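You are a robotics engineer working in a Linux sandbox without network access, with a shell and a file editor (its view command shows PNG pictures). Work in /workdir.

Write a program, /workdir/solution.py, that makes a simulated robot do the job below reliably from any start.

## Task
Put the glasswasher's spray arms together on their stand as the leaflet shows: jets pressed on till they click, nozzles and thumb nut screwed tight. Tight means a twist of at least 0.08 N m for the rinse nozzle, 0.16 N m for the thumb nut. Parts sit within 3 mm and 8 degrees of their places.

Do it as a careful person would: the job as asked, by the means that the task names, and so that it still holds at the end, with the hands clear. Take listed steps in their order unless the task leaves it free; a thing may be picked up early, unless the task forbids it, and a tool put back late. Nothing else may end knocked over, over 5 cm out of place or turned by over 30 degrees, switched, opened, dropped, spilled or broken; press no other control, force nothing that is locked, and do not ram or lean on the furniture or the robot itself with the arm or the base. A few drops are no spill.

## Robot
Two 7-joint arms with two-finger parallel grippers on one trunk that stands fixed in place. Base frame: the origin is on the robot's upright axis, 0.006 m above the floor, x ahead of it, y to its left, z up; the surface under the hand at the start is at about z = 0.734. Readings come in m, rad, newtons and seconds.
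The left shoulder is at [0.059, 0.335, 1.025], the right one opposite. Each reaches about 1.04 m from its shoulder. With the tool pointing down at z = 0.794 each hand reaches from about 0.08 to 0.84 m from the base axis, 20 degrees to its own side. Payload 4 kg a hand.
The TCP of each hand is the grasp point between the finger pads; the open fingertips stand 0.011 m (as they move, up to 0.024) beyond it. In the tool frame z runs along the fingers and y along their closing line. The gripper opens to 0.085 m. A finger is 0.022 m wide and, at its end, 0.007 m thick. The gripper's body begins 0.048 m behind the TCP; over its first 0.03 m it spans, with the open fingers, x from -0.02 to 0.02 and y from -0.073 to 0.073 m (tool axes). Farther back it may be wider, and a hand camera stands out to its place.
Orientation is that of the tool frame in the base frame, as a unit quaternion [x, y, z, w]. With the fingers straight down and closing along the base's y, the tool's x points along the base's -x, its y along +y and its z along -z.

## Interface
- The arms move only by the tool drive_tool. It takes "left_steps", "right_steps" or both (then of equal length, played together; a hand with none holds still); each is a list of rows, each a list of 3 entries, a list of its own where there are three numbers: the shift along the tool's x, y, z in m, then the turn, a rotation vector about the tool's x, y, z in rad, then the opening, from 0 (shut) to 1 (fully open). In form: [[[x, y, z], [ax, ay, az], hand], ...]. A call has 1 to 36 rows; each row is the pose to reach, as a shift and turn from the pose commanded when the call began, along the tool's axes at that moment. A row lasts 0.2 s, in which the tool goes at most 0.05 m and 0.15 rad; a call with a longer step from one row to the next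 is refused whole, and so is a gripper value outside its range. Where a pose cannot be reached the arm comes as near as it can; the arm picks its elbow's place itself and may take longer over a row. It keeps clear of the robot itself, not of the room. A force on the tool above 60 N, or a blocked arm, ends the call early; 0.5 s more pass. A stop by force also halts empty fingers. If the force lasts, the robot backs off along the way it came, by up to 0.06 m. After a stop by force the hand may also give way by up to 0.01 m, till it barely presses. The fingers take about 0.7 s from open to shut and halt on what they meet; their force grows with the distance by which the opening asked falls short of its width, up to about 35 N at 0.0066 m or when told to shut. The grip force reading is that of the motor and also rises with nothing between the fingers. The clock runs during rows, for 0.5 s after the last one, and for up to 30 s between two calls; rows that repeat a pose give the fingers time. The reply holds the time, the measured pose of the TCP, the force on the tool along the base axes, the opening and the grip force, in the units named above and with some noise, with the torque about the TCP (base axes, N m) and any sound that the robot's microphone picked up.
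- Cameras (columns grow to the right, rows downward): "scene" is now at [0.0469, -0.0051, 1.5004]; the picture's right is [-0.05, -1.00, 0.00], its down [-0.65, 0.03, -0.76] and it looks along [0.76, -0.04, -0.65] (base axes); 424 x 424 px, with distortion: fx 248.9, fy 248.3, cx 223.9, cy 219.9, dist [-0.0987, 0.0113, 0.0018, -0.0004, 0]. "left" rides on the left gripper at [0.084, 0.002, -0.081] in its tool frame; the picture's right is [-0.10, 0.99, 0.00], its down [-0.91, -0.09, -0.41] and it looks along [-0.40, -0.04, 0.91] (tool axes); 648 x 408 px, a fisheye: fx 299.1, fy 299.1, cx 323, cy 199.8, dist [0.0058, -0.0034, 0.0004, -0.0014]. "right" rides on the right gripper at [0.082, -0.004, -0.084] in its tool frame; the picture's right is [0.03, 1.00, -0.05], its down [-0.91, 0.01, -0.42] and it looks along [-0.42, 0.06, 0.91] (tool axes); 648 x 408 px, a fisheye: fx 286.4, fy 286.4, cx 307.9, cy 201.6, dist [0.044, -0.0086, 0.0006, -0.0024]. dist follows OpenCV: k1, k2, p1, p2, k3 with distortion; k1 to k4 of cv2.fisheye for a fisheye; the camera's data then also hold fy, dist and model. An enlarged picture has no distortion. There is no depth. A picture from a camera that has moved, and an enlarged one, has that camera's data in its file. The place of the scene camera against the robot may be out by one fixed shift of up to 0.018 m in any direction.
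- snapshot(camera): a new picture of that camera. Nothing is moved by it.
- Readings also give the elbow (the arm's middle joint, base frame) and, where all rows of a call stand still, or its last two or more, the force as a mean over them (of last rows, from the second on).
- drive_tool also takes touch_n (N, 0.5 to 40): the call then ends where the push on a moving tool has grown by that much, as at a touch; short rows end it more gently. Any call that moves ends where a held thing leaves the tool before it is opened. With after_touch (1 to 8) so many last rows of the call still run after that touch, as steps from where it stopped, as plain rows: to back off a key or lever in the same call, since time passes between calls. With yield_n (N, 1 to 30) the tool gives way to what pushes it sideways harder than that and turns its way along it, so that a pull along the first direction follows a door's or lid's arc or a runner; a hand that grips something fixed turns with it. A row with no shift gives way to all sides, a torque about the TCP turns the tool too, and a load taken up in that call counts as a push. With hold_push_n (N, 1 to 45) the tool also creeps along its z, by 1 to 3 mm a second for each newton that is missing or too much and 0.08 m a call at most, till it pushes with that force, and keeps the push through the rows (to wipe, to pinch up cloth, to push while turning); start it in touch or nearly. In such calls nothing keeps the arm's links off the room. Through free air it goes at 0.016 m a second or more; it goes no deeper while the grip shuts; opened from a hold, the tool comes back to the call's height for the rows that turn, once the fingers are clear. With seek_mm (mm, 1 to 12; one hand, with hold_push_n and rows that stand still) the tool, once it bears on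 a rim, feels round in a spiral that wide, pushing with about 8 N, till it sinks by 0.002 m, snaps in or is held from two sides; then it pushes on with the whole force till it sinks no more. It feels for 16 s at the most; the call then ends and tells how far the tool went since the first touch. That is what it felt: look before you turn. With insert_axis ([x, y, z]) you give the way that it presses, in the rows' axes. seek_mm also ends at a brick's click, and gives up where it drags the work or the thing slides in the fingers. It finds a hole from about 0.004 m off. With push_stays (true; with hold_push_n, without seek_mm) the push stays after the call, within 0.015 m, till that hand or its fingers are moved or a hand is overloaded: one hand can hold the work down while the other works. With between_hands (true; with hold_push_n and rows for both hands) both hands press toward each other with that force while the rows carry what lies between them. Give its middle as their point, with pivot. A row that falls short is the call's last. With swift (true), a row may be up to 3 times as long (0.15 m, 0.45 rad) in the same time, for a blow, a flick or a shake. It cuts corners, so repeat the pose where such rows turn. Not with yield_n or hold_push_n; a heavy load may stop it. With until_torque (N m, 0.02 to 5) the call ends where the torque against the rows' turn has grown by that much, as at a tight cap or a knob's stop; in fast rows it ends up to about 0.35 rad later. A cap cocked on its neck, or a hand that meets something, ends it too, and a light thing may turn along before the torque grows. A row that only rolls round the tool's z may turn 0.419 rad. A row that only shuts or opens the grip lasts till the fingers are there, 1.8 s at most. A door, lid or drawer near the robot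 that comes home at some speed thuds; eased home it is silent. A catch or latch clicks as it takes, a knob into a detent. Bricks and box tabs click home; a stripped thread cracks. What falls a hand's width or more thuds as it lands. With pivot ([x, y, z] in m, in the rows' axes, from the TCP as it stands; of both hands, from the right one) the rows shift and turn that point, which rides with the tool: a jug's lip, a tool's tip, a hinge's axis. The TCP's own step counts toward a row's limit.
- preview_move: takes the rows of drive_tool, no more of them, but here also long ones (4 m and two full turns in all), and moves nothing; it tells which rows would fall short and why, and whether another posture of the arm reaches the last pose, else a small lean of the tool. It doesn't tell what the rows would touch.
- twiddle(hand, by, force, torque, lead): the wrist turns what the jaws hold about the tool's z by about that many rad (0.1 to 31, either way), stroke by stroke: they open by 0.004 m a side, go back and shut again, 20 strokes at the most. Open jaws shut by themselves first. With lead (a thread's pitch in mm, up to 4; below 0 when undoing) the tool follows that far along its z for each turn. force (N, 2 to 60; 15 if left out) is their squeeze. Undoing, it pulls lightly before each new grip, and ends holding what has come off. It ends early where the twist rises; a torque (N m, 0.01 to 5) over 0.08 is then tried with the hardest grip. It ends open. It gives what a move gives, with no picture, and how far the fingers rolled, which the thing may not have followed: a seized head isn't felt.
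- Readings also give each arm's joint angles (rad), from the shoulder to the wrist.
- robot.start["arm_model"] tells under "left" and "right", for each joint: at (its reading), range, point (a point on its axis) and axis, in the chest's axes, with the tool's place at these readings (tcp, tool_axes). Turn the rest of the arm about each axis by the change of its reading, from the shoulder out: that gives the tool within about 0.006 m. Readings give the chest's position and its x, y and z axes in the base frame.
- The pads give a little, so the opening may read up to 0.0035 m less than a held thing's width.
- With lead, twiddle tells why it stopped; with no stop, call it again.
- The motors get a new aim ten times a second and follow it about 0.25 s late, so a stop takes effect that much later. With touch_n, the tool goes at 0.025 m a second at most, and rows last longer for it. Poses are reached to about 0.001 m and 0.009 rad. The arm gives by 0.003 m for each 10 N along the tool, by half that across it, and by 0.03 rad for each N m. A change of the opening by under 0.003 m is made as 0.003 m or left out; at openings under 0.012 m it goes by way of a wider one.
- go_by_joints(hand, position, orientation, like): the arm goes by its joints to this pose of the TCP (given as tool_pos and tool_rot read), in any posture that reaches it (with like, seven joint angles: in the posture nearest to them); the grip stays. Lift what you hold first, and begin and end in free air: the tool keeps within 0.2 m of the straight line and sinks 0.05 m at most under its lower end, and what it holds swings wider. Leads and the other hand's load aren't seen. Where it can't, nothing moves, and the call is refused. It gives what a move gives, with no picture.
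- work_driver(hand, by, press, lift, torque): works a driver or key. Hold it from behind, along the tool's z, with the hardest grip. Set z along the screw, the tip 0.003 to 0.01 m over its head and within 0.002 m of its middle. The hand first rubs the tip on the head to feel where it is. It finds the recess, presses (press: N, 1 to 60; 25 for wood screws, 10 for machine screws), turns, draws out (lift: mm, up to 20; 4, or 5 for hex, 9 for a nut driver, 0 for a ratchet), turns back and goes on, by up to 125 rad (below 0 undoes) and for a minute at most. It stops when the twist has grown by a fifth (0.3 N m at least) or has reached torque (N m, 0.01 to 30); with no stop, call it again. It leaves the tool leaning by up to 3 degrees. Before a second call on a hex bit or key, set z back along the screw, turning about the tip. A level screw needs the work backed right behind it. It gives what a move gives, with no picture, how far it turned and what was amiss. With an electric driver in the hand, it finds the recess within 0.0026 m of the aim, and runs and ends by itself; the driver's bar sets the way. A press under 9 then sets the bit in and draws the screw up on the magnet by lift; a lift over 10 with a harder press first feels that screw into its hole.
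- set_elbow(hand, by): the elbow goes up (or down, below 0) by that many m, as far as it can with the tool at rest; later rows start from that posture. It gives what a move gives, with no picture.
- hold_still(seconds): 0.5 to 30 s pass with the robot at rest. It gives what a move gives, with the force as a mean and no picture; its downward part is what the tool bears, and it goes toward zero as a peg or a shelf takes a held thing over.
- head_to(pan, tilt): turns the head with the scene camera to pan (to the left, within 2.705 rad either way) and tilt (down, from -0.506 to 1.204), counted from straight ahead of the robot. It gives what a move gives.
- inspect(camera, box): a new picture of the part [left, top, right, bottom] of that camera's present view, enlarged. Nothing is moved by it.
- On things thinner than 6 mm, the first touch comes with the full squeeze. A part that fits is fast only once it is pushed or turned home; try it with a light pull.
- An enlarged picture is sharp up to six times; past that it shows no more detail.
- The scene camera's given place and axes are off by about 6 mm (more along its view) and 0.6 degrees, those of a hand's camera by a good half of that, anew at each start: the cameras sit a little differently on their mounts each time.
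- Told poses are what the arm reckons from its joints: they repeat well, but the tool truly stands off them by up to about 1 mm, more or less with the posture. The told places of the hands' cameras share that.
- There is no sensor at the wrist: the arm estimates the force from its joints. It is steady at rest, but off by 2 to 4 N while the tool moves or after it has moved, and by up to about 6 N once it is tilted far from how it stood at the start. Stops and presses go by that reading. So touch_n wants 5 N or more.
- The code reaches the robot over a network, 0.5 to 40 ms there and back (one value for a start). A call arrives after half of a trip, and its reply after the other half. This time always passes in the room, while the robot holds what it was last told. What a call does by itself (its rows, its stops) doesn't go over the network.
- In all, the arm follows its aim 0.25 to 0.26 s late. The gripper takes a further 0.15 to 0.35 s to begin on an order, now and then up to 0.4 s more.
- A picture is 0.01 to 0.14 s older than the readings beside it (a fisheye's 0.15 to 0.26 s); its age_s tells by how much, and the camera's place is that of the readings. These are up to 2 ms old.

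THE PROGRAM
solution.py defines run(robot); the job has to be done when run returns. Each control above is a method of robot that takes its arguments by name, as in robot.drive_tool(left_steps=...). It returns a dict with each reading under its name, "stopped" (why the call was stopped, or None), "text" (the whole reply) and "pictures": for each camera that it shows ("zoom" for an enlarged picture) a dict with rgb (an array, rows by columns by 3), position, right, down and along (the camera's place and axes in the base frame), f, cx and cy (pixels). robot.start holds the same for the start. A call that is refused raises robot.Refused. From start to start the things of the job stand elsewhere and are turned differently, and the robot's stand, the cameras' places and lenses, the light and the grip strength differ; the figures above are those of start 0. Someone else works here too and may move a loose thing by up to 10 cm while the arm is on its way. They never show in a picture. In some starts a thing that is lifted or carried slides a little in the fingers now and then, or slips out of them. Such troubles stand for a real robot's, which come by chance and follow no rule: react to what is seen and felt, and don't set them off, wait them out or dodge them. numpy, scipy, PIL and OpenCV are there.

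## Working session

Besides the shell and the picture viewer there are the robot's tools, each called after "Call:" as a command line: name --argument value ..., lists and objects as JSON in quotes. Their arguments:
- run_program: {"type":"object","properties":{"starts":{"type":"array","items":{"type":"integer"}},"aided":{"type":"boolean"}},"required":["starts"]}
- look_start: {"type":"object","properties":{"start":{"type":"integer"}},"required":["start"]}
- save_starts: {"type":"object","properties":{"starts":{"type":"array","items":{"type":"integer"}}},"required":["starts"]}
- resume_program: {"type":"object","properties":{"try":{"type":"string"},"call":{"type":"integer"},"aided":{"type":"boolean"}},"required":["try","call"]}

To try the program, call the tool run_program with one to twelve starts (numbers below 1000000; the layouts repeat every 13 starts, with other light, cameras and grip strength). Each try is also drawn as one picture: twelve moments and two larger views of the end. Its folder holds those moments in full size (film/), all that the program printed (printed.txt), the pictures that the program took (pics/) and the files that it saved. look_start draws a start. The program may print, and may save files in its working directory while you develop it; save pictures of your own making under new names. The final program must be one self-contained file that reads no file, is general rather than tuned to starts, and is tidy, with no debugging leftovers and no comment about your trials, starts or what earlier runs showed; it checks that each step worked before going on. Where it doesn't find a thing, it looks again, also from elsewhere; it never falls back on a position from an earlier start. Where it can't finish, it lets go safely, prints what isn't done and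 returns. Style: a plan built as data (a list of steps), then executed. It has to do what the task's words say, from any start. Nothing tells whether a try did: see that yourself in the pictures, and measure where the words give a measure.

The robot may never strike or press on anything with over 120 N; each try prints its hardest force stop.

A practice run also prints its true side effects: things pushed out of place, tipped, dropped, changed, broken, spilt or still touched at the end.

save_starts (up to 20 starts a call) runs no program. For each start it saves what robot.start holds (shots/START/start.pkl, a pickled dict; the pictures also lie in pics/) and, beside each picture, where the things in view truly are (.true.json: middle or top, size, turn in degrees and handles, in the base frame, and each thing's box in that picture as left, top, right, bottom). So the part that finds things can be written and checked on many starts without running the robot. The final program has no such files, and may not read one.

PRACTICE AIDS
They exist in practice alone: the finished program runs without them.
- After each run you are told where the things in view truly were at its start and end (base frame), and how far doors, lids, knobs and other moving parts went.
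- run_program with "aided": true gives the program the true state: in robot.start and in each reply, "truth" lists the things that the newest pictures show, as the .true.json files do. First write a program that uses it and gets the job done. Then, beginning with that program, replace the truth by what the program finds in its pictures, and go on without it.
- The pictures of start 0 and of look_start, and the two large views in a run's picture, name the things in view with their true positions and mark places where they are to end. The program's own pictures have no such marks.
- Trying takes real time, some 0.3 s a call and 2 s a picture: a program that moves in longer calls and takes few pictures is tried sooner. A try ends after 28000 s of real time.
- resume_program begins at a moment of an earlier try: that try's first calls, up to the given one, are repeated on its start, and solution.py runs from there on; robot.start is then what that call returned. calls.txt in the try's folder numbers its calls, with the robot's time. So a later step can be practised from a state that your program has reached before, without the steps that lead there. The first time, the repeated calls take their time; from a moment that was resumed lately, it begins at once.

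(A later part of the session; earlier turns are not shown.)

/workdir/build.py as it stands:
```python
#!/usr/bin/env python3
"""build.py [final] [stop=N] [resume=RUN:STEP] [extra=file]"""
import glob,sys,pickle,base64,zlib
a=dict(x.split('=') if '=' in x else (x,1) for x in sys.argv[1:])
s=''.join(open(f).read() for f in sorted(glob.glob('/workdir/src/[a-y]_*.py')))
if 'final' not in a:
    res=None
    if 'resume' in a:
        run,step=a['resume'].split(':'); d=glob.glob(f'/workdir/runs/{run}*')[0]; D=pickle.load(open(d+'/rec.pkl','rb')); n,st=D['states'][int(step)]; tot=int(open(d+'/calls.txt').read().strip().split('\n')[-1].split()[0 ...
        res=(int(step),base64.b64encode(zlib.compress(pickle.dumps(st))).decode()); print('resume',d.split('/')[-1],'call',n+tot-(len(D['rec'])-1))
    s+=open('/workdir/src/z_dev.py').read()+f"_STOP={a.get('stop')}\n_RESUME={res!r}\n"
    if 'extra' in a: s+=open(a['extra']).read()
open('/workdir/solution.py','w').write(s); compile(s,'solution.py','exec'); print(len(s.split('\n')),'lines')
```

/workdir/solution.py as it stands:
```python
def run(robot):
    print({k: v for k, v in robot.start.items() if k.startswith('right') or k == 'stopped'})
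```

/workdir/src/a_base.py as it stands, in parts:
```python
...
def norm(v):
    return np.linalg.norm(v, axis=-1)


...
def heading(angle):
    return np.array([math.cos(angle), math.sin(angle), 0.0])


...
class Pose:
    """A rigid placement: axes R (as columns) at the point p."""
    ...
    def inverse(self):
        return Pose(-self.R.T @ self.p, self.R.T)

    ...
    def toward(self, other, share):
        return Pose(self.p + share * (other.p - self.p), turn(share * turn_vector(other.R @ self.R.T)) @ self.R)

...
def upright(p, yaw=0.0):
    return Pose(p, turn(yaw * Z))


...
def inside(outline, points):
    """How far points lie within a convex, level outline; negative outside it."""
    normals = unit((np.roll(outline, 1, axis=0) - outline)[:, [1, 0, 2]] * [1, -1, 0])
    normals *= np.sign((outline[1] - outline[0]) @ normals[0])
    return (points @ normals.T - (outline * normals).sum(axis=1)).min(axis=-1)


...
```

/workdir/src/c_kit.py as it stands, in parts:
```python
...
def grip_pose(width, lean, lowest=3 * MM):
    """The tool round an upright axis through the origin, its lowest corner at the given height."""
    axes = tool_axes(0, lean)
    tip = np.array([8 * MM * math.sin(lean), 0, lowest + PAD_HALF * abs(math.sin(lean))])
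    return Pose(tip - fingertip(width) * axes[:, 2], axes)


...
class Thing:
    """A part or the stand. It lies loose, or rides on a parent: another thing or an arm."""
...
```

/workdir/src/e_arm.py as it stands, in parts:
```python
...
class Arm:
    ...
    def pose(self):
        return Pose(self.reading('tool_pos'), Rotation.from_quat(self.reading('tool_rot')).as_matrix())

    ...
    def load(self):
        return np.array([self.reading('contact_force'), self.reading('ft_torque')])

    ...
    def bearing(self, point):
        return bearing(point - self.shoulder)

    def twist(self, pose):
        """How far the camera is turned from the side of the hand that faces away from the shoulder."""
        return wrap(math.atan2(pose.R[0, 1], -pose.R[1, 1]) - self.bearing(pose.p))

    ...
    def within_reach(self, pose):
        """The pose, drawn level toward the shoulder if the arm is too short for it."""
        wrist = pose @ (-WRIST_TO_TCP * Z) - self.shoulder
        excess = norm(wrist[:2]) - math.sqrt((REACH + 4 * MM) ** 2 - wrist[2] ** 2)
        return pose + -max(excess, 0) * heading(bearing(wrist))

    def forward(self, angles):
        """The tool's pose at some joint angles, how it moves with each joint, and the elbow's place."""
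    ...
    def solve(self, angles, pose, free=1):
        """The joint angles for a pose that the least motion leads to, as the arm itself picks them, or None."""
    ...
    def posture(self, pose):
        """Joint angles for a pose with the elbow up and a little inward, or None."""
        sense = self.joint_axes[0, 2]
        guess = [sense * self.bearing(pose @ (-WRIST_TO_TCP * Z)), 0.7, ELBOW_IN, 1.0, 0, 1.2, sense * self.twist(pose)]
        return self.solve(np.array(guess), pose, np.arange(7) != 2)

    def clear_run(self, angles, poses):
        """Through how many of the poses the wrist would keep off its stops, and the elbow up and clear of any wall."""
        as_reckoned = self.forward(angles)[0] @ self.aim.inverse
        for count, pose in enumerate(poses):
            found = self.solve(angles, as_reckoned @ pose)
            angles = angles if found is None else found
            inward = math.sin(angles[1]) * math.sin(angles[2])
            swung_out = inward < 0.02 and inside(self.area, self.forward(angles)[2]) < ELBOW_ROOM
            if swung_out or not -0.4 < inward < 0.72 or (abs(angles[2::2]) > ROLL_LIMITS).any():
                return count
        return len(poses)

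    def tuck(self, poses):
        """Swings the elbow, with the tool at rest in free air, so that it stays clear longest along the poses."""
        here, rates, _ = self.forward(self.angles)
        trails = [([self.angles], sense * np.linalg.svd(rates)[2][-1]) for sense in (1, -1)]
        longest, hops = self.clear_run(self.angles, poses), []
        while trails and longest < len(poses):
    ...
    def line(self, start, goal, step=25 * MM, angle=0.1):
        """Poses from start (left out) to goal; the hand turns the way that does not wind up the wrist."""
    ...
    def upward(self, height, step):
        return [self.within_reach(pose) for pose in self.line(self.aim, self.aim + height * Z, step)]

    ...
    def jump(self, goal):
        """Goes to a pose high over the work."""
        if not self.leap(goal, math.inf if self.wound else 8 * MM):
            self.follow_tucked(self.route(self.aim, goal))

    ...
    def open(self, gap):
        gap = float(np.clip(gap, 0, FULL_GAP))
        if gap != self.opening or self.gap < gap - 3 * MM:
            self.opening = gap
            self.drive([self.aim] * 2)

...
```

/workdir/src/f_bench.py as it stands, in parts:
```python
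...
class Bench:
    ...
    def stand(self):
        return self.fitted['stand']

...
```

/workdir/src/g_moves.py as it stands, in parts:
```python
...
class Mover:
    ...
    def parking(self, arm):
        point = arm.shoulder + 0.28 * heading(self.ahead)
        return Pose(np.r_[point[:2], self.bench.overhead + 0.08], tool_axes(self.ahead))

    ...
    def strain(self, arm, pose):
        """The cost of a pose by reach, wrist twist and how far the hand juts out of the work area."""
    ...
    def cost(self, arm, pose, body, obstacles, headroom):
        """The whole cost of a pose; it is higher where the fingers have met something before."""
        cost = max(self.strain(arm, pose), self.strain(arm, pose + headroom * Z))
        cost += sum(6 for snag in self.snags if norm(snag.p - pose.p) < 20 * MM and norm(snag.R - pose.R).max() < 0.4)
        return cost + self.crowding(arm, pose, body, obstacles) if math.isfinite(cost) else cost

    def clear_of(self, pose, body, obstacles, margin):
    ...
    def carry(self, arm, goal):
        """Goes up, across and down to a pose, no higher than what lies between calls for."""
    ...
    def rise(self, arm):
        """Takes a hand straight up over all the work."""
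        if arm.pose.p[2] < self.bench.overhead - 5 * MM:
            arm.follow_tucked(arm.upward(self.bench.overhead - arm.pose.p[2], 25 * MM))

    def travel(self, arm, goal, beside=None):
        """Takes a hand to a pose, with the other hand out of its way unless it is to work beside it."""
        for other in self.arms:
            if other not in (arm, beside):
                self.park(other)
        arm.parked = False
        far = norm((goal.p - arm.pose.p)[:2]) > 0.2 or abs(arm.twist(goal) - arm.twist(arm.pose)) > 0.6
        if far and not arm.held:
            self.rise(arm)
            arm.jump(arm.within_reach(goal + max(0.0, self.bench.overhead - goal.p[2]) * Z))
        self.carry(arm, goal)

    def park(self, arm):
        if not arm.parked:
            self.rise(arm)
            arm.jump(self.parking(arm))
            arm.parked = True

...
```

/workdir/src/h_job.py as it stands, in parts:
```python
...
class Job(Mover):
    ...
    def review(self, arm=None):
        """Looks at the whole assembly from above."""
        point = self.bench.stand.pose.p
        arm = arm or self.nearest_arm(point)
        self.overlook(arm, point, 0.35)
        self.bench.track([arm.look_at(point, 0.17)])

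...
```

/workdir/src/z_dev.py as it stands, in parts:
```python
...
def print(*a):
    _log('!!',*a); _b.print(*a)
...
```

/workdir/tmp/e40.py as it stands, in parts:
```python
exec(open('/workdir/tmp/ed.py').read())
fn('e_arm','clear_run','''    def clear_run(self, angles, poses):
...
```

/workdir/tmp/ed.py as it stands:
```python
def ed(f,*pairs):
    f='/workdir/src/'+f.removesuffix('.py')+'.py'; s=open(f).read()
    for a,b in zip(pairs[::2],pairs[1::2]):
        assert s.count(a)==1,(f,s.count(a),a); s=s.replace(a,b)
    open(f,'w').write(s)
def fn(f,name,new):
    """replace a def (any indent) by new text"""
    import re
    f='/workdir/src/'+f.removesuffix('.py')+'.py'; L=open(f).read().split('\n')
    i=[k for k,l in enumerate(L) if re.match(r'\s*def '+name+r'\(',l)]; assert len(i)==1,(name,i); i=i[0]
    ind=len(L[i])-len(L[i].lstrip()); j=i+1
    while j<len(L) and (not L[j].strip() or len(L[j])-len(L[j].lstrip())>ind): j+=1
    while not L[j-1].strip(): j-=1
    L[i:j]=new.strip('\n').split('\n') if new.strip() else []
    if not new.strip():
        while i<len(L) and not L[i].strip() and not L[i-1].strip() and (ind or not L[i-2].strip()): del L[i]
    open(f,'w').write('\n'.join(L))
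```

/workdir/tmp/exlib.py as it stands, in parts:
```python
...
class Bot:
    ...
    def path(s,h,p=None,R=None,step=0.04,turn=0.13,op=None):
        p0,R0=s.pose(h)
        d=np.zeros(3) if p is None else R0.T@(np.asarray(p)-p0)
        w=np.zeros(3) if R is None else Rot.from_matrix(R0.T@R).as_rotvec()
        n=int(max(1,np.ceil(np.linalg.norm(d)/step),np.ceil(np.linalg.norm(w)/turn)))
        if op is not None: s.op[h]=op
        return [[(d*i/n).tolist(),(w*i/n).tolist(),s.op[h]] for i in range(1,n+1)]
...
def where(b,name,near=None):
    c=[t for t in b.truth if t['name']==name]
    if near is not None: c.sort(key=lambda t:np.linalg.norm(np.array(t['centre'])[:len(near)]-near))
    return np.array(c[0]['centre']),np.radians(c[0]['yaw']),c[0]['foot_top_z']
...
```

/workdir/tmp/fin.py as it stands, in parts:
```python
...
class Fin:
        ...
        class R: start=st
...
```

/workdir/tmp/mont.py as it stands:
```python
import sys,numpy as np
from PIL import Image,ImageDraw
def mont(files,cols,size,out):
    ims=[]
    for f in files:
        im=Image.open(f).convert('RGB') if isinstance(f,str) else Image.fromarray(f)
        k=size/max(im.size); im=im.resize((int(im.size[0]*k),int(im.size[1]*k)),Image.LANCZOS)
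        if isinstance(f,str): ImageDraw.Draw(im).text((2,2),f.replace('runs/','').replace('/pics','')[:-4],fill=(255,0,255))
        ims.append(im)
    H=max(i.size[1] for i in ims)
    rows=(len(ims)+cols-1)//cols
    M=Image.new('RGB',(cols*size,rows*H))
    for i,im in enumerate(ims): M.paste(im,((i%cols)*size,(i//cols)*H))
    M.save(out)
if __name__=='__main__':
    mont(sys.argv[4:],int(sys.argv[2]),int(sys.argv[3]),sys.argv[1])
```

```bash
cd /workdir; cat tmp/dev.py | head -20; cat > tmp/e1.py <<'E'
exec(open('/workdir/tmp/fin.py').read())
f=Fin('067_start97'); job=f.job; arm=f.arms['right']; b=f.bench
print(arm.shoulder, arm.area.round(3)[:,:2].tolist())
class L:
    readings={'right_tool_pos': [0.5607, -0.4223, 0.857], 'right_tool_rot': [0.97, -0.006, 0.244, 0.0],'right_joint angles': [-0.4, 0.504, -0.194, 2.084, -0.251, 0.086, 0.483],'right_finger_gap':.085}
arm.link=L; arm.aim=arm.pose
print('twist',arm.twist(arm.pose),'lean',math.asin(arm.pose.R[2,0]),'inside at stop',inside(arm.area,np.array([0.247, -0.4589, 1.3791])))
bush=Thing(b.kit['bush'],Pose([.553,-.43,b.table+.004]))
for yaw in (0,):
    goal=upright(bush.pose.p,yaw)@grip_pose(2*bush.kind.radius,.54)+(bush.kind.height+.014)*Z
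    poses=arm.line(arm.aim,goal,.012)
    hops=[]; arm.hop=lambda g,a:hops.append(a) or True
    arm.tuck(poses)
    def trace(q):
        rk=arm.forward(q)[0]@arm.aim.inverse; out=[]
        for p in poses:
            n=arm.solve(q,rk@p); q=q if n is None else n; out.append(f'{"!" if n is None else ""}{q[2]:.2f}/{q[4]:.1f}/{q[5]:.2f}/{inside(arm.area,arm.forward(q)[2])*1000:.0f}')
        return ' '.join(out)
    for q in [arm.angles]+hops: print(q.round(2),arm.clear_run(q,poses),len(poses),trace(q))
E
python3 tmp/e1.py
```

```text
import glob,pickle,sys,time
sys.path.insert(0,'/workdir/tmp')
from mont import mont
for _f in sorted(glob.glob('/workdir/src/[a-y]_*.py')): exec(compile(open(_f).read(),_f,'exec'))
np.set_printoptions(precision=4,suppress=True,linewidth=180)
def draw(view,items,crop=True,up=1):
    im=np.ascontiguousarray(view.raw if hasattr(view,'raw') else view.rgb).astype(np.uint8); im=cv2.resize(im,None,fx=up,fy=up,interpolation=cv2.INTER_CUBIC); allp=[]
    for k,(sh,po) in enumerate(items):
        px=(view.trace(sh,po)[1]+0.5)*up-0.5; allp+=list(px)
        for u,v in px: cv2.circle(im,(int(round(u*16)),int(round(v*16))),16,[(255,0,0),(255,0,255),(0,255,255),(255,128,0)][k%4],-1,cv2.LINE_AA,4)
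    if crop and allp:
        a=np.array(allp); c=(a.min(0)+a.max(0))/2; h=(a.max(0)-a.min(0)).max()/2+20
        im=cv2.getRectSubPix(im,(int(2*h),int(2*h)),tuple(map(float,c)))
    return im
def truth(e,name,near=None):
    c=[t for t in e['truth'] if t['name']==name]
    if near is not None: c.sort(key=lambda t:np.linalg.norm(np.array(t['centre'])[:2]-near[:2]))
    t=c[0]; return upright([*t['centre'][:2],t['foot_top_z'][0]],np.radians(t['yaw']))
def toolpose(e):
    r=e['read']; h=e['cam']; return Pose(r[h+'_tool_pos'],Rotation.from_quat(r[h+'_tool_rot']).as_matrix())
[ 0.0598 -0.33    1.0249] [[0.929, 0.322], [0.59, 0.387], [0.06, 0.45], [-0.06, 0.33], [-0.06, -0.33], [0.06, -0.45], [0.85, -0.539], [0.883, -0.269]]
twist 0.17055498339167574 lean 0.49284779497850045 inside at stop 0.012218018389371477
[-0.4   0.5  -0.19  2.08 -0.25  0.09  0.48] 0 5 -0.23/-0.2/0.03/47 -0.26/-0.2/-0.03/37 -0.29/-0.2/-0.09/27 -0.32/-0.2/-0.14/16 -0.34/-0.2/-0.20/6
[-0.37  0.5  -0.16  2.09 -0.45  0.09  0.68] 0 5 -0.22/-0.5/0.03/49 -0.28/-0.4/-0.03/35 -0.33/-0.4/-0.09/21 -0.37/-0.4/-0.15/7 -0.41/-0.4/-0.21/-7
[-0.34  0.5  -0.11  2.09 -0.65  0.1   0.87] 0 5 -0.20/-0.7/0.03/51 -0.29/-0.7/-0.04/32 -0.37/-0.6/-0.11/13 -0.44/-0.6/-0.17/-5 -0.49/-0.6/-0.24/-22
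[-0.29  0.49 -0.05  2.09 -0.85  0.12  1.06] 1 5 -0.18/-0.9/0.04/55 -0.32/-0.9/-0.04/29 -0.43/-0.8/-0.13/3 -0.52/-0.8/-0.21/-20 -0.58/-0.7/-0.28/-41
[-0.23  0.49  0.04  2.09 -1.03  0.16  1.24] 1 5 -0.14/-1.1/0.06/62 -0.37/-1.1/-0.07/20 -0.54/-1.1/-0.19/-17 -0.63/-1.0/-0.27/-43 -0.69/-0.9/-0.34/-64
[-0.13  0.49  0.17  2.09 -1.2   0.21  1.38] 5 5 -0.00/-1.4/0.12/83 0.02/-1.8/0.14/82 0.15/-2.0/0.23/101 0.24/-2.1/0.31/114 0.30/-2.2/0.38/123
```

```bash
cd /workdir && cat > tmp/e2.py <<'E'
exec(open('/workdir/tmp/dev.py').read())
import os
def bend(arm,pose):
    wrist=pose@(-WRIST_TO_TCP*Z)-arm.shoulder; d=norm(wrist)
    U,F=0.4208,0.3143
    dip=math.acos(min(1,(d*d+F*F-U*U)/(2*d*F)))-math.asin(wrist[2]/d)
    out=heading(bearing(wrist)); fore=math.cos(dip)*out-math.sin(dip)*Z; under=-math.sin(dip)*out-math.cos(dip)*Z
    return math.atan2(pose.R[:,2]@under,pose.R[:,2]@fore), math.acos(pose.R[:,2]@fore)
if __name__=='__main__':
  for d in sorted(glob.glob('/workdir/runs/041_*')+glob.glob('/workdir/runs/043_*')+glob.glob('/workdir/runs/068_*')):
    if not os.path.exists(d+'/rec.pkl'): continue
    D=pickle.load(open(d+'/rec.pkl','rb')); st=D['rec'][0][2]
    class A: pass
    arms={}
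    for s in('left','right'):
        m=st['arm_model'][s]; ch=Pose(st['chest position'],np.transpose(st['chest axes'])); P=ch@np.array(m['point']); a=arms[s]=A(); a.shoulder=np.r_[P[0,:2],P[1,2]]
    out=[]; hops=0; near=0; prev={'left':1,'right':1}; q5=0
    for n,k,e in D['rec']:
        if n=='drive_tool' and isinstance(e,dict):
            s='left' if 'left_steps' in k else 'right'; o=k[s+'_steps'][-1][2]; q=e[s+'_joint angles']
            near+=abs(q[5])<.2; q5+=abs(q[4])>1.8
            if o==0 and prev[s]>0 and e[s+'_finger_gap']>.01:
                p=Pose(e[s+'_tool_pos'],Rotation.from_quat(e[s+'_tool_rot']).as_matrix()); b=bend(arms[s],p)
                if b[0]<.3: out.append(f'{b[0]:.2f}|{b[1]:.2f}(q6 {q[5]:.2f} q5 {q[4]:.1f} w{e[s+"_finger_gap"]*1000:.0f})')
            prev[s]=o
    print(d[-11:],'near',near,'q5',q5,' '.join(out[:5]),len(out))
  print(norm(P[3]-P[1]),norm(P[5]-P[3]))
E
python3 tmp/e2.py
```

```text
041_start27 near 11 q5 12 -0.22|0.34(q6 0.42 q5 -2.1 w28) -0.26|0.29(q6 0.44 q5 -2.3 w44) -0.11|0.13(q6 -0.12 q5 -0.3 w19) 3
041_start28 near 15 q5 0 -0.13|0.13(q6 -0.13 q5 -0.2 w32) -0.31|0.31(q6 -0.31 q5 -0.1 w48) 0.04|0.07(q6 0.05 q5 -0.4 w21) 3
041_start29 near 12 q5 0 -0.10|0.56(q6 0.26 q5 1.8 w32) 0.19|0.19(q6 0.20 q5 -0.2 w18) 0.16|0.16(q6 0.16 q5 -0.3 w21) 3
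041_start30 near 11 q5 6 -0.24|0.25(q6 -0.24 q5 -0.1 w29) -0.31|0.37(q6 0.53 q5 -2.3 w45) -0.06|0.34(q6 -0.00 q5 0.9 w19) 3
041_start31 near 14 q5 0 -0.17|0.27(q6 -0.17 q5 0.3 w30) 0.02|0.08(q6 0.06 q5 -1.2 w46) 0.25|0.25(q6 0.25 q5 -0.3 w20) 0.24|0.26(q6 0.24 q5 0.0 w33) 4
041_start32 near 30 q5 0 -0.11|0.36(q6 -0.11 q5 0.7 w32) 0.24|0.24(q6 0.25 q5 -0.2 w29) 0.19|0.19(q6 0.20 q5 -0.1 w18) -0.00|0.04(q6 -0.00 q5 -0.3 w17) 0.14|0.14(q6 0.14 q5 0.0 w21) 7
041_start34 near 9 q5 0 -0.08|0.38(q6 0.39 q5 -1.8 w31) 0.30|0.30(q6 0.30 q5 -0.2 w17) 0.15|0.16(q6 0.15 q5 -0.2 w24) 0.26|0.48(q6 0.41 q5 -0.9 w20) 0.10|0.13(q6 0.12 q5 -0.6 w20) 5
041_start35 near 8 q5 21 0.04|0.25(q6 0.05 q5 -0.5 w25) 0.26|0.26(q6 0.27 q5 -0.2 w21) 0.29|0.29(q6 0.30 q5 -0.2 w32) 3
041_start36 near 37 q5 0 -0.21|0.27(q6 -0.20 q5 -0.1 w31) 0.26|0.26(q6 0.27 q5 -0.1 w18) 2
041_start37 near 11 q5 6 -0.19|0.26(q6 0.43 q5 -2.1 w47) 0.24|0.28(q6 0.26 q5 -0.4 w25) 0.05|0.05(q6 0.05 q5 -0.2 w20) 3
041_start38 near 9 q5 0 0.02|0.44(q6 0.07 q5 0.9 w31) 1
041_start39 near 20 q5 0 -0.02|0.59(q6 0.22 q5 1.4 w33) 0.21|0.22(q6 0.22 q5 -0.1 w19) 0.09|0.12(q6 0.09 q5 -0.0 w22) 0.23|0.40(q6 0.28 q5 -0.3 w22) 0.12|0.12(q6 0.13 q5 -0.3 w34) 5
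043_start27 near 11 q5 6 -0.17|0.18(q6 -0.18 q5 -0.2 w30) -0.25|0.29(q6 0.46 q5 -2.2 w44) 2
043_start29 near 6 q5 1 -0.10|0.56(q6 0.25 q5 1.8 w32) 1
043_start30 near 35 q5 2 -0.26|0.27(q6 -0.26 q5 -0.1 w29) -0.09|0.21(q6 0.29 q5 -1.9 w45) 0.25|0.49(q6 0.33 q5 0.4 w20) 3
043_start31 near 29 q5 0 -0.18|0.27(q6 -0.18 q5 0.4 w30) 0.02|0.08(q6 0.06 q5 -1.2 w46) 0.24|0.25(q6 0.25 q5 -0.2 w20) 0.27|0.46(q6 0.33 q5 -0.4 w20) 0.24|0.25(q6 0.24 q5 0.0 w33) 5
043_start32 near 22 q5 1 -0.11|0.36(q6 -0.10 q5 0.7 w32) 0.01|0.03(q6 0.01 q5 -0.3 w29) 0.18|0.19(q6 0.19 q5 -0.1 w18) 0.24|0.24(q6 0.24 q5 -0.2 w17) -0.17|0.29(q6 -0.19 q5 -0.5 w17) 6
043_start36 near 20 q5 0 -0.20|0.27(q6 -0.20 q5 -0.2 w31) 0.27|0.27(q6 0.28 q5 -0.1 w18) -0.03|0.18(q6 -0.02 q5 -0.1 w17) 0.12|0.12(q6 0.12 q5 -0.3 w33) 4
043_start37 near 9 q5 5 -0.19|0.26(q6 -0.26 q5 0.8 w47) 1
043_start38 near 22 q5 16 -0.10|0.40(q6 0.41 q5 -1.8 w30) -0.07|0.33(q6 -0.05 q5 -0.1 w32) 0.30|0.30(q6 0.30 q5 -0.2 w17) -0.02|0.08(q6 -0.02 q5 -0.2 w17) -0.55|0.55(q6 -0.55 q5 -0.1 w17) 7
043_start39 near 6 q5 0 -0.01|0.59(q6 0.23 q5 1.4 w33) 0.14|0.20(q6 0.20 q5 -0.8 w51) 2
043_start41 near 9 q5 5 -0.38|0.38(q6 -0.40 q5 -0.2 w32) -0.31|0.31(q6 -0.31 q5 -0.1 w49) 2
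043_start47 near 4 q5 0 -0.08|0.39(q6 0.38 q5 -1.8 w31) 0.30|0.30(q6 0.30 q5 -0.2 w17) 0.13|0.35(q6 0.22 q5 -0.9 w24) 0.27|0.48(q6 0.42 q5 -0.9 w20) 4
043_start48 near 0 q5 0  0
068_start97 near 2 q5 20 -0.29|0.33(q6 0.49 q5 -2.2 w32) 1
0.42078708392725167 0.3144350648385132
```

```bash
cd /workdir && cat > tmp/e3.py <<'E'
exec(open('/workdir/tmp/fin.py').read())
from multiprocessing import Pool
f=Fin('067_start97'); job=f.job; arm=f.arms['right']; b=f.bench
class L: readings={'right_finger_gap':.085}
arm.link=L; f.arms['left'].parked=True
S={}
def setq(q):
    p=arm.forward(q); S['q']=q; S['min']=min(S['min'],inside(arm.area,p[2])); S['q7']=max(S['q7'],abs(q[4]),abs(q[6])); t=S['off']@p[0]
    L.readings.update({'right_tool_pos':t.p,'right_tool_rot':Rotation.from_matrix(t.R).as_quat(),'right_joint angles':q+S['rng'].normal(0,.003,7)})
def drive(poses,**k):
    for p in poses:
        for t in np.arange(1,S['sub']+1)/S['sub']:
            q=arm.solve(S['q'],S['off'].inverse@arm.aim.toward(p,t))
            if q is not None: setq(q)
        arm.aim=p
def hop(goal,angles):
    q=arm.solve(angles+S['rng'].normal(0,.02,7),S['off'].inverse@goal); S['hops']+=1
    if q is None: return False
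    setq(q); arm.aim=goal; return True
arm.drive,arm.hop=drive,hop
old=Arm.clear_run
def mk(lim,side):
  def new(self, angles, poses):
        as_reckoned = self.forward(angles)[0] @ self.aim.inverse
        for count, pose in enumerate(poses):
            found = self.solve(angles, as_reckoned @ pose)
            angles = angles if found is None else found
            inward = math.sin(angles[1]) * math.sin(angles[2])
            swung_out = inward < 0.02 and inside(self.area, self.forward(angles)[2]) < ELBOW_ROOM
            unsure = abs(angles[5]) < lim and abs(math.sin(angles[4])) > side
            if swung_out or unsure or not -0.4 < inward < 0.72 or (abs(angles[2::2]) > ROLL_LIMITS).any():
                return count
        return len(poses)
  return new
V={'old':old,'.2/.8':mk(.2,.8),'.2/.93':mk(.2,.93),'.25/.9':mk(.25,.9),'.3/.93':mk(.3,.93)}
def case(i):
    rng=np.random.default_rng(i)
    while True:
        p=np.array([rng.uniform(.52,.72),rng.uniform(-.49,-.25),b.table+.004]); lean=rng.choice(LEANS[2:7])
        g=upright(p,arm.bearing(p)+rng.normal(0,.5))@grip_pose(.032,lean)
        if job.strain(arm,g)<2.5 and arm.posture(g) is not None: break
    out=[]
    for v in V.values():
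        Arm.clear_run=v; r=np.random.default_rng(i)
        S.update(rng=r,sub=int(r.choice([2,3,5])),off=Pose(r.normal(0,.001,3)),min=1,hops=0,q7=0)
        arm.aim=job.parking(arm); setq(arm.posture(arm.aim)); arm.held=None
        try:
            job.travel(arm,g+.028*Z); arm.tuck(arm.line(arm.aim,g)); drive(arm.line(arm.aim,g,.006)); drive(arm.upward(.02,.007))
            job.carry(arm,upright(b.stand.pose.p+.16*Z,arm.bearing(b.stand.pose.p))@grip_pose(.032,lean))
        except Trouble as e: print(e)
        out.append((S['min'],S['hops'],S['q7']))
    return out
if __name__=='__main__':
    R=np.array(Pool(os.cpu_count()).map(case,range(int(sys.argv[1]))))
    for k,n in enumerate(V): print(n,'<10mm',(R[:,k,0]<.01).sum(),'<20',(R[:,k,0]<.02).sum(),'<35',(R[:,k,0]<.035).sum(),'hops',R[:,k,1].mean().round(2),'q7>2.9',(R[:,k,2]>2.9).sum(),np.where(R[:,k,0]<.02)[0][:12])
E
nproc; time OMP_NUM_THREADS=1 timeout 560 python3 tmp/e3.py 300
```

```text
2
old <10mm 1 <20 1 <35 1 hops 1.27 q7>2.9 1 [292]
.2/.8 <10mm 0 <20 0 <35 0 hops 1.45 q7>2.9 1 []
.2/.93 <10mm 0 <20 0 <35 0 hops 1.37 q7>2.9 1 []
.25/.9 <10mm 0 <20 0 <35 0 hops 1.44 q7>2.9 1 []
.3/.93 <10mm 0 <20 0 <35 0 hops 1.5 q7>2.9 1 []
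real	1m57.260s
user	3m46.538s
sys	0m0.143s
```

```bash
cd /workdir && sed -e "s/^V=.*/V={'old':old,'.2\/.8':mk(.2,.8),'.25\/.9':mk(.25,.9)}/" -e "s/rng.uniform(.52,.72),rng.uniform(-.49,-.25)/rng.uniform(.52,.63),rng.uniform(-.50,-.38)/" -e "s/range(int(sys.argv\[1\]))/range(1000,1000+int(sys.argv[1]))/" tmp/e3.py > tmp/e4.py && time OMP_NUM_THREADS=1 timeout 570 python3 tmp/e4.py 1200
```

```text
old <10mm 0 <20 0 <35 0 hops 1.47 q7>2.9 0 []
.2/.8 <10mm 0 <20 0 <35 0 hops 1.65 q7>2.9 0 []
.25/.9 <10mm 0 <20 0 <35 0 hops 1.64 q7>2.9 0 []
real	5m8.641s
user	10m7.223s
sys	0m0.182s
```

```bash
cd /workdir && sed -i -e "s/            job.travel(arm,g+.028\*Z);/            arm.aim=OV; setq(arm.posture(OV)); job.travel(arm,g+.028*Z);/" -e "s/^def case(i):/_t=job.travel; job.travel=lambda a,g:S.update(ov=g); arm.open=lambda g:None; job.overlook(arm,min(b.trays,key=lambda t:t[0,1]).mean(0)); OV=S['ov']; job.travel=_t\ndef case(i):/" -e "s/rng.normal(0,.5))@grip/rng.normal(.1,.3))@grip/" tmp/e4.py && time OMP_NUM_THREADS=1 timeout 570 python3 tmp/e4.py 1200
```

```text
old <10mm 2 <20 2 <35 2 hops 1.17 q7>2.9 0 [ 69 154]
.2/.8 <10mm 0 <20 0 <35 0 hops 1.23 q7>2.9 0 []
.25/.9 <10mm 0 <20 0 <35 1 hops 1.25 q7>2.9 0 []
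real	5m16.225s
user	10m21.641s
sys	0m0.140s
```

```bash
cd /workdir && python3 - <<'E'
exec(open('tmp/ed.py').read())
fn('e_arm','clear_run','''
    def clear_run(self, angles, poses):
        """Through how many of the poses the wrist would keep off its stops, and the elbow up and clear of any wall.

        With the wrist almost straight and bent sideways, there is no telling which way the elbow will swing.
        """
        as_reckoned = self.forward(angles)[0] @ self.aim.inverse
        for count, pose in enumerate(poses):
            found = self.solve(angles, as_reckoned @ pose)
            angles = angles if found is None else found
            inward = math.sin(angles[1]) * math.sin(angles[2])
            swung_out = inward < 0.02 and inside(self.area, self.forward(angles)[2]) < ELBOW_ROOM
            unsure = abs(angles[5]) < 0.2 and abs(math.sin(angles[4])) > 0.8
            if swung_out or unsure or not -0.4 < inward < 0.72 or (abs(angles[2::2]) > ROLL_LIMITS).any():
                return count
        return len(poses)
''')
ed('g_moves','''        if far and not arm.held:
            self.rise(arm)
            arm.jump(arm.within_reach(goal + max(0.0, self.bench.overhead - goal.p[2]) * Z))
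        self.carry(arm, goal)
''','''        try:
            if far and not arm.held:
                self.rise(arm)
                arm.jump(arm.within_reach(goal + max(0.0, self.bench.overhead - goal.p[2]) * Z))
            self.carry(arm, goal)
        except Trouble:
            if not (arm.held and arm.empty):
                self.snags.append(goal)
            raise
''','''"""The whole cost of a pose; it is higher where the fingers have met something before."""''','''"""The whole cost of a pose; it is higher where the fingers or the arm have met something before."""''',
'''        cost += sum(6 for snag in self.snags if norm(snag.p - pose.p) < 20 * MM and norm(snag.R - pose.R).max() < 0.4)
''','''        cost += sum(6 for snag in self.snags
                    if norm((snag.p - pose.p)[:2]) < 20 * MM and norm(snag.R - pose.R).max() < 0.4)
''')
E
python3 tmp/e1.py | tail -4; grep -n "clear_run" src/*.py
```

```text
[-0.29  0.49 -0.05  2.09 -0.85  0.12  1.06] 1 5 -0.18/-0.9/0.04/55 -0.32/-0.9/-0.04/29 -0.43/-0.8/-0.13/3 -0.52/-0.8/-0.21/-20 -0.58/-0.7/-0.28/-41
[-0.23  0.49  0.04  2.09 -1.03  0.16  1.24] 0 5 -0.14/-1.1/0.06/62 -0.37/-1.1/-0.07/20 -0.54/-1.1/-0.19/-17 -0.63/-1.0/-0.27/-43 -0.69/-0.9/-0.34/-64
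[-0.13  0.49  0.17  2.09 -1.2   0.21  1.38] 0 5 -0.00/-1.4/0.12/83 0.02/-1.8/0.14/82 0.15/-2.0/0.23/101 0.24/-2.1/0.31/114 0.30/-2.2/0.38/123
[ 0.01  0.5   0.36  2.1  -1.33  0.3   1.49] 5 5 0.28/-1.5/0.26/125 0.24/-1.7/0.25/117 0.28/-1.9/0.29/122 0.34/-2.0/0.36/130 0.39/-2.1/0.42/138
src/e_arm.py:137:    def clear_run(self, angles, poses):
src/e_arm.py:157:        longest, hops = self.clear_run(self.angles, poses), []
src/e_arm.py:163:                run = self.clear_run(angles, poses)
src/e_arm.py:219:        count = self.clear_run(self.angles, poses)
src/e_arm.py:227:            count = max(2, self.clear_run(self.angles, poses))
src/h_job.py:526:        swing = min(swing, max(0.6, 0.1 * arm.clear_run(arm.angles, turning)))
```

```bash
cd /workdir && cat > tmp/same97.py <<'E'
_ft=Job.fetch
def _ft2(s,seat):
    s.bench.loose=[t for t in s.bench.loose if t.kind.name!='bush']; s.review()
    return _ft(s,seat)
Job.fetch=_ft2
E
./build.py stop=5 resume=068_start97:4 extra=tmp/same97.py
```

```text
resume 068_start97 call 312
2504 lines
```

Call:
resume_program --try "068_start97" --call 312

```text
start 97: the program ran to its end; ended at 554 s after 41 calls; force stops 0; side effects: none; picture: runs/072_start97/film.png
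truly, at the start (base frame, m): spindle stand middle [0.721, -0.096, 0.812], turned -104.0 degrees; bearing bush middle [0.608, -0.265, 0.755], turned 136.0 degrees; wash arm middle [0.745, 0.321, 0.761], turned 177.0 degrees; spacer sleeve middle [0.779, -0.279, 0.763], turned 143.0 degrees; rinse arm middle [0.702, -0.455, 0.759], turned -17.0 degrees; bearing bush middle [0.574, -0.344, 0.755], turned 22.0 degrees; wash jet middle [0.776, 0.183, 0.757], turned 38.0 degrees; wash jet middle [0.68, 0.204, 0.757], turned 150.0 degrees; wash jet middle [0.648, 0.143, 0.757], turned -47.0 degrees; wash jet middle [0.79, 0.132, 0.757], turned -93.0 degrees; rinse nozzle middle [0.652, -0.301, 0.758], turned 34.0 degrees; rinse nozzle middle [0.667, -0.366, 0.758], turned -19.0 degrees; thumb nut middle [0.734, -0.371, 0.758], turned 137.0 degrees; parts tray middle [0.695, -0.382, 0.751], turned -97.0 degrees; parts tray middle [0.731, 0.22, 0.751], turned -101.0 degrees
truly, at the end (base frame, m): spindle stand middle [0.721, -0.096, 0.812], turned -104.0 degrees; bearing bush middle [0.608, -0.265, 0.755], turned 136.0 degrees; wash arm middle [0.745, 0.321, 0.761], turned 177.0 degrees; spacer sleeve middle [0.779, -0.279, 0.763], turned 143.0 degrees; rinse arm middle [0.702, -0.455, 0.759], turned -17.0 degrees; bearing bush middle [0.722, -0.097, 0.772], turned 41.0 degrees; wash jet middle [0.776, 0.183, 0.757], turned 38.0 degrees; wash jet middle [0.68, 0.204, 0.757], turned 150.0 degrees; wash jet middle [0.648, 0.143, 0.757], turned -47.0 degrees; wash jet middle [0.79, 0.132, 0.757], turned -93.0 degrees; rinse nozzle middle [0.652, -0.301, 0.758], turned 34.0 degrees; rinse nozzle middle [0.667, -0.366, 0.758], turned -19.0 degrees; thumb nut middle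 [0.734, -0.371, 0.758], turned 137.0 degrees; parts tray middle [0.695, -0.382, 0.751], turned -97.0 degrees; glasswasher arm set leaflet middle [1.037, -0.29, 0.877], turned -91.0 degrees
```

```bash
cd /workdir && sed -n '/choose_grasp/,$p' $(ls -d runs/*_start97 | tail -1)/log.txt | cut -c1-150 | grep -E "choose|#|!!" | head -20
```

```text
    choose_grasp 7.1 right lean 0.54->0.54 at [-8 0 29] twist 0.20->-0.08 stretch 0.341->0.536 tilt 0.0->0.0
    choose_grasp 7.6 right lean 0.66->0.66 at [-9 0 28] twist 0.94->-0.08 stretch 0.461->0.503 tilt 0.0->0.0
 #11 drive r n=17 t=496 p=[561.0 -421.1 855.7] F=[0 2 2] gap=85.1 q3=-0.18 q4=2.08 q7=0.5 ey=-0.41   
 #12 go_by r n=0 t=497 p=[561.4 -421.2 856.2] F=[0 2 2] gap=85.1 q3=-0.16 q4=2.08 q7=0.6 ey=-0.41   
 #13 go_by r n=0 t=499 p=[561.4 -421.3 856.0] F=[0 2 2] gap=85.1 q3=-0.10 q4=2.09 q7=0.8 ey=-0.40   
 #14 go_by r n=0 t=500 p=[561.5 -421.2 856.0] F=[-0 2 1] gap=85.1 q3=-0.04 q4=2.09 q7=1.0 ey=-0.39   
 #15 go_by r n=0 t=501 p=[560.7 -421.5 855.9] F=[-0 2 1] gap=85.1 q3=0.03 q4=2.09 q7=1.2 ey=-0.38   
 #16 go_by r n=0 t=502 p=[560.6 -421.6 855.9] F=[-0 1 0] gap=85.1 q3=0.12 q4=2.10 q7=1.3 ey=-0.37   
 #17 go_by r n=0 t=504 p=[560.9 -421.0 856.2] F=[-0 0 1] gap=85.1 q3=0.32 q4=2.10 q7=1.5 ey=-0.34   
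 #18 drive r n=5 t=505 p=[544.1 -430.4 805.0] F=[-0 1 1] gap=85.1 q3=0.40 q4=2.22 q7=2.3 ey=-0.34   
 #19 drive r n=2 t=507 p=[544.1 -430.4 805.1] F=[-0 1 1] gap=44.6 q3=0.40 q4=2.22 q7=2.3 ey=-0.34   
 #20 inspect [224, 205, 370, 351]
 #21 drive r n=3 t=508 p=[546.1 -428.5 800.8] F=[-0 2 2] gap=44.6 q3=0.41 q4=2.22 q7=2.3 ey=-0.33   
 #22 drive r n=9 t=510 p=[546.0 -429.0 776.8] F=[0 2 0] gap=44.6 q3=0.46 q4=2.23 q7=2.4 ey=-0.33 {'touch_n': 8}  
 #23 drive r n=2 t=512 p=[546.0 -428.8 776.9] F=[0 2 1] gap=31.7 q3=0.46 q4=2.23 q7=2.4 ey=-0.32   
 #24 drive r n=4 t=513 p=[546.0 -428.2 796.5] F=[-0 2 -1] gap=31.7 q3=0.42 q4=2.22 q7=2.3 ey=-0.33   
 #25 drive r n=8 t=516 p=[581.4 -354.1 832.9] F=[0 2 1] gap=31.7 q3=0.22 q4=2.13 q7=2.1 ey=-0.32   
 #26 go_by r n=0 t=517 p=[581.1 -354.3 832.8] F=[1 2 0] gap=31.7 q3=0.47 q4=2.13 q7=1.9 ey=-0.28   
 #27 drive r n=21 t=522 p=[693.8 -119.0 926.2] F=[-0 0 1] gap=31.7 q3=0.78 q4=1.54 q7=0.6 ey=-0.13   
 #28 inspect [169, 128, 403, 362]
```

```bash
cd /workdir && ./build.py final && awk 'length>120' solution.py | wc -l; cp solution.py old/solution_073.py; rm -rf old/src_073; cp -r src old/src_073
```

```text
2371 lines
0
```

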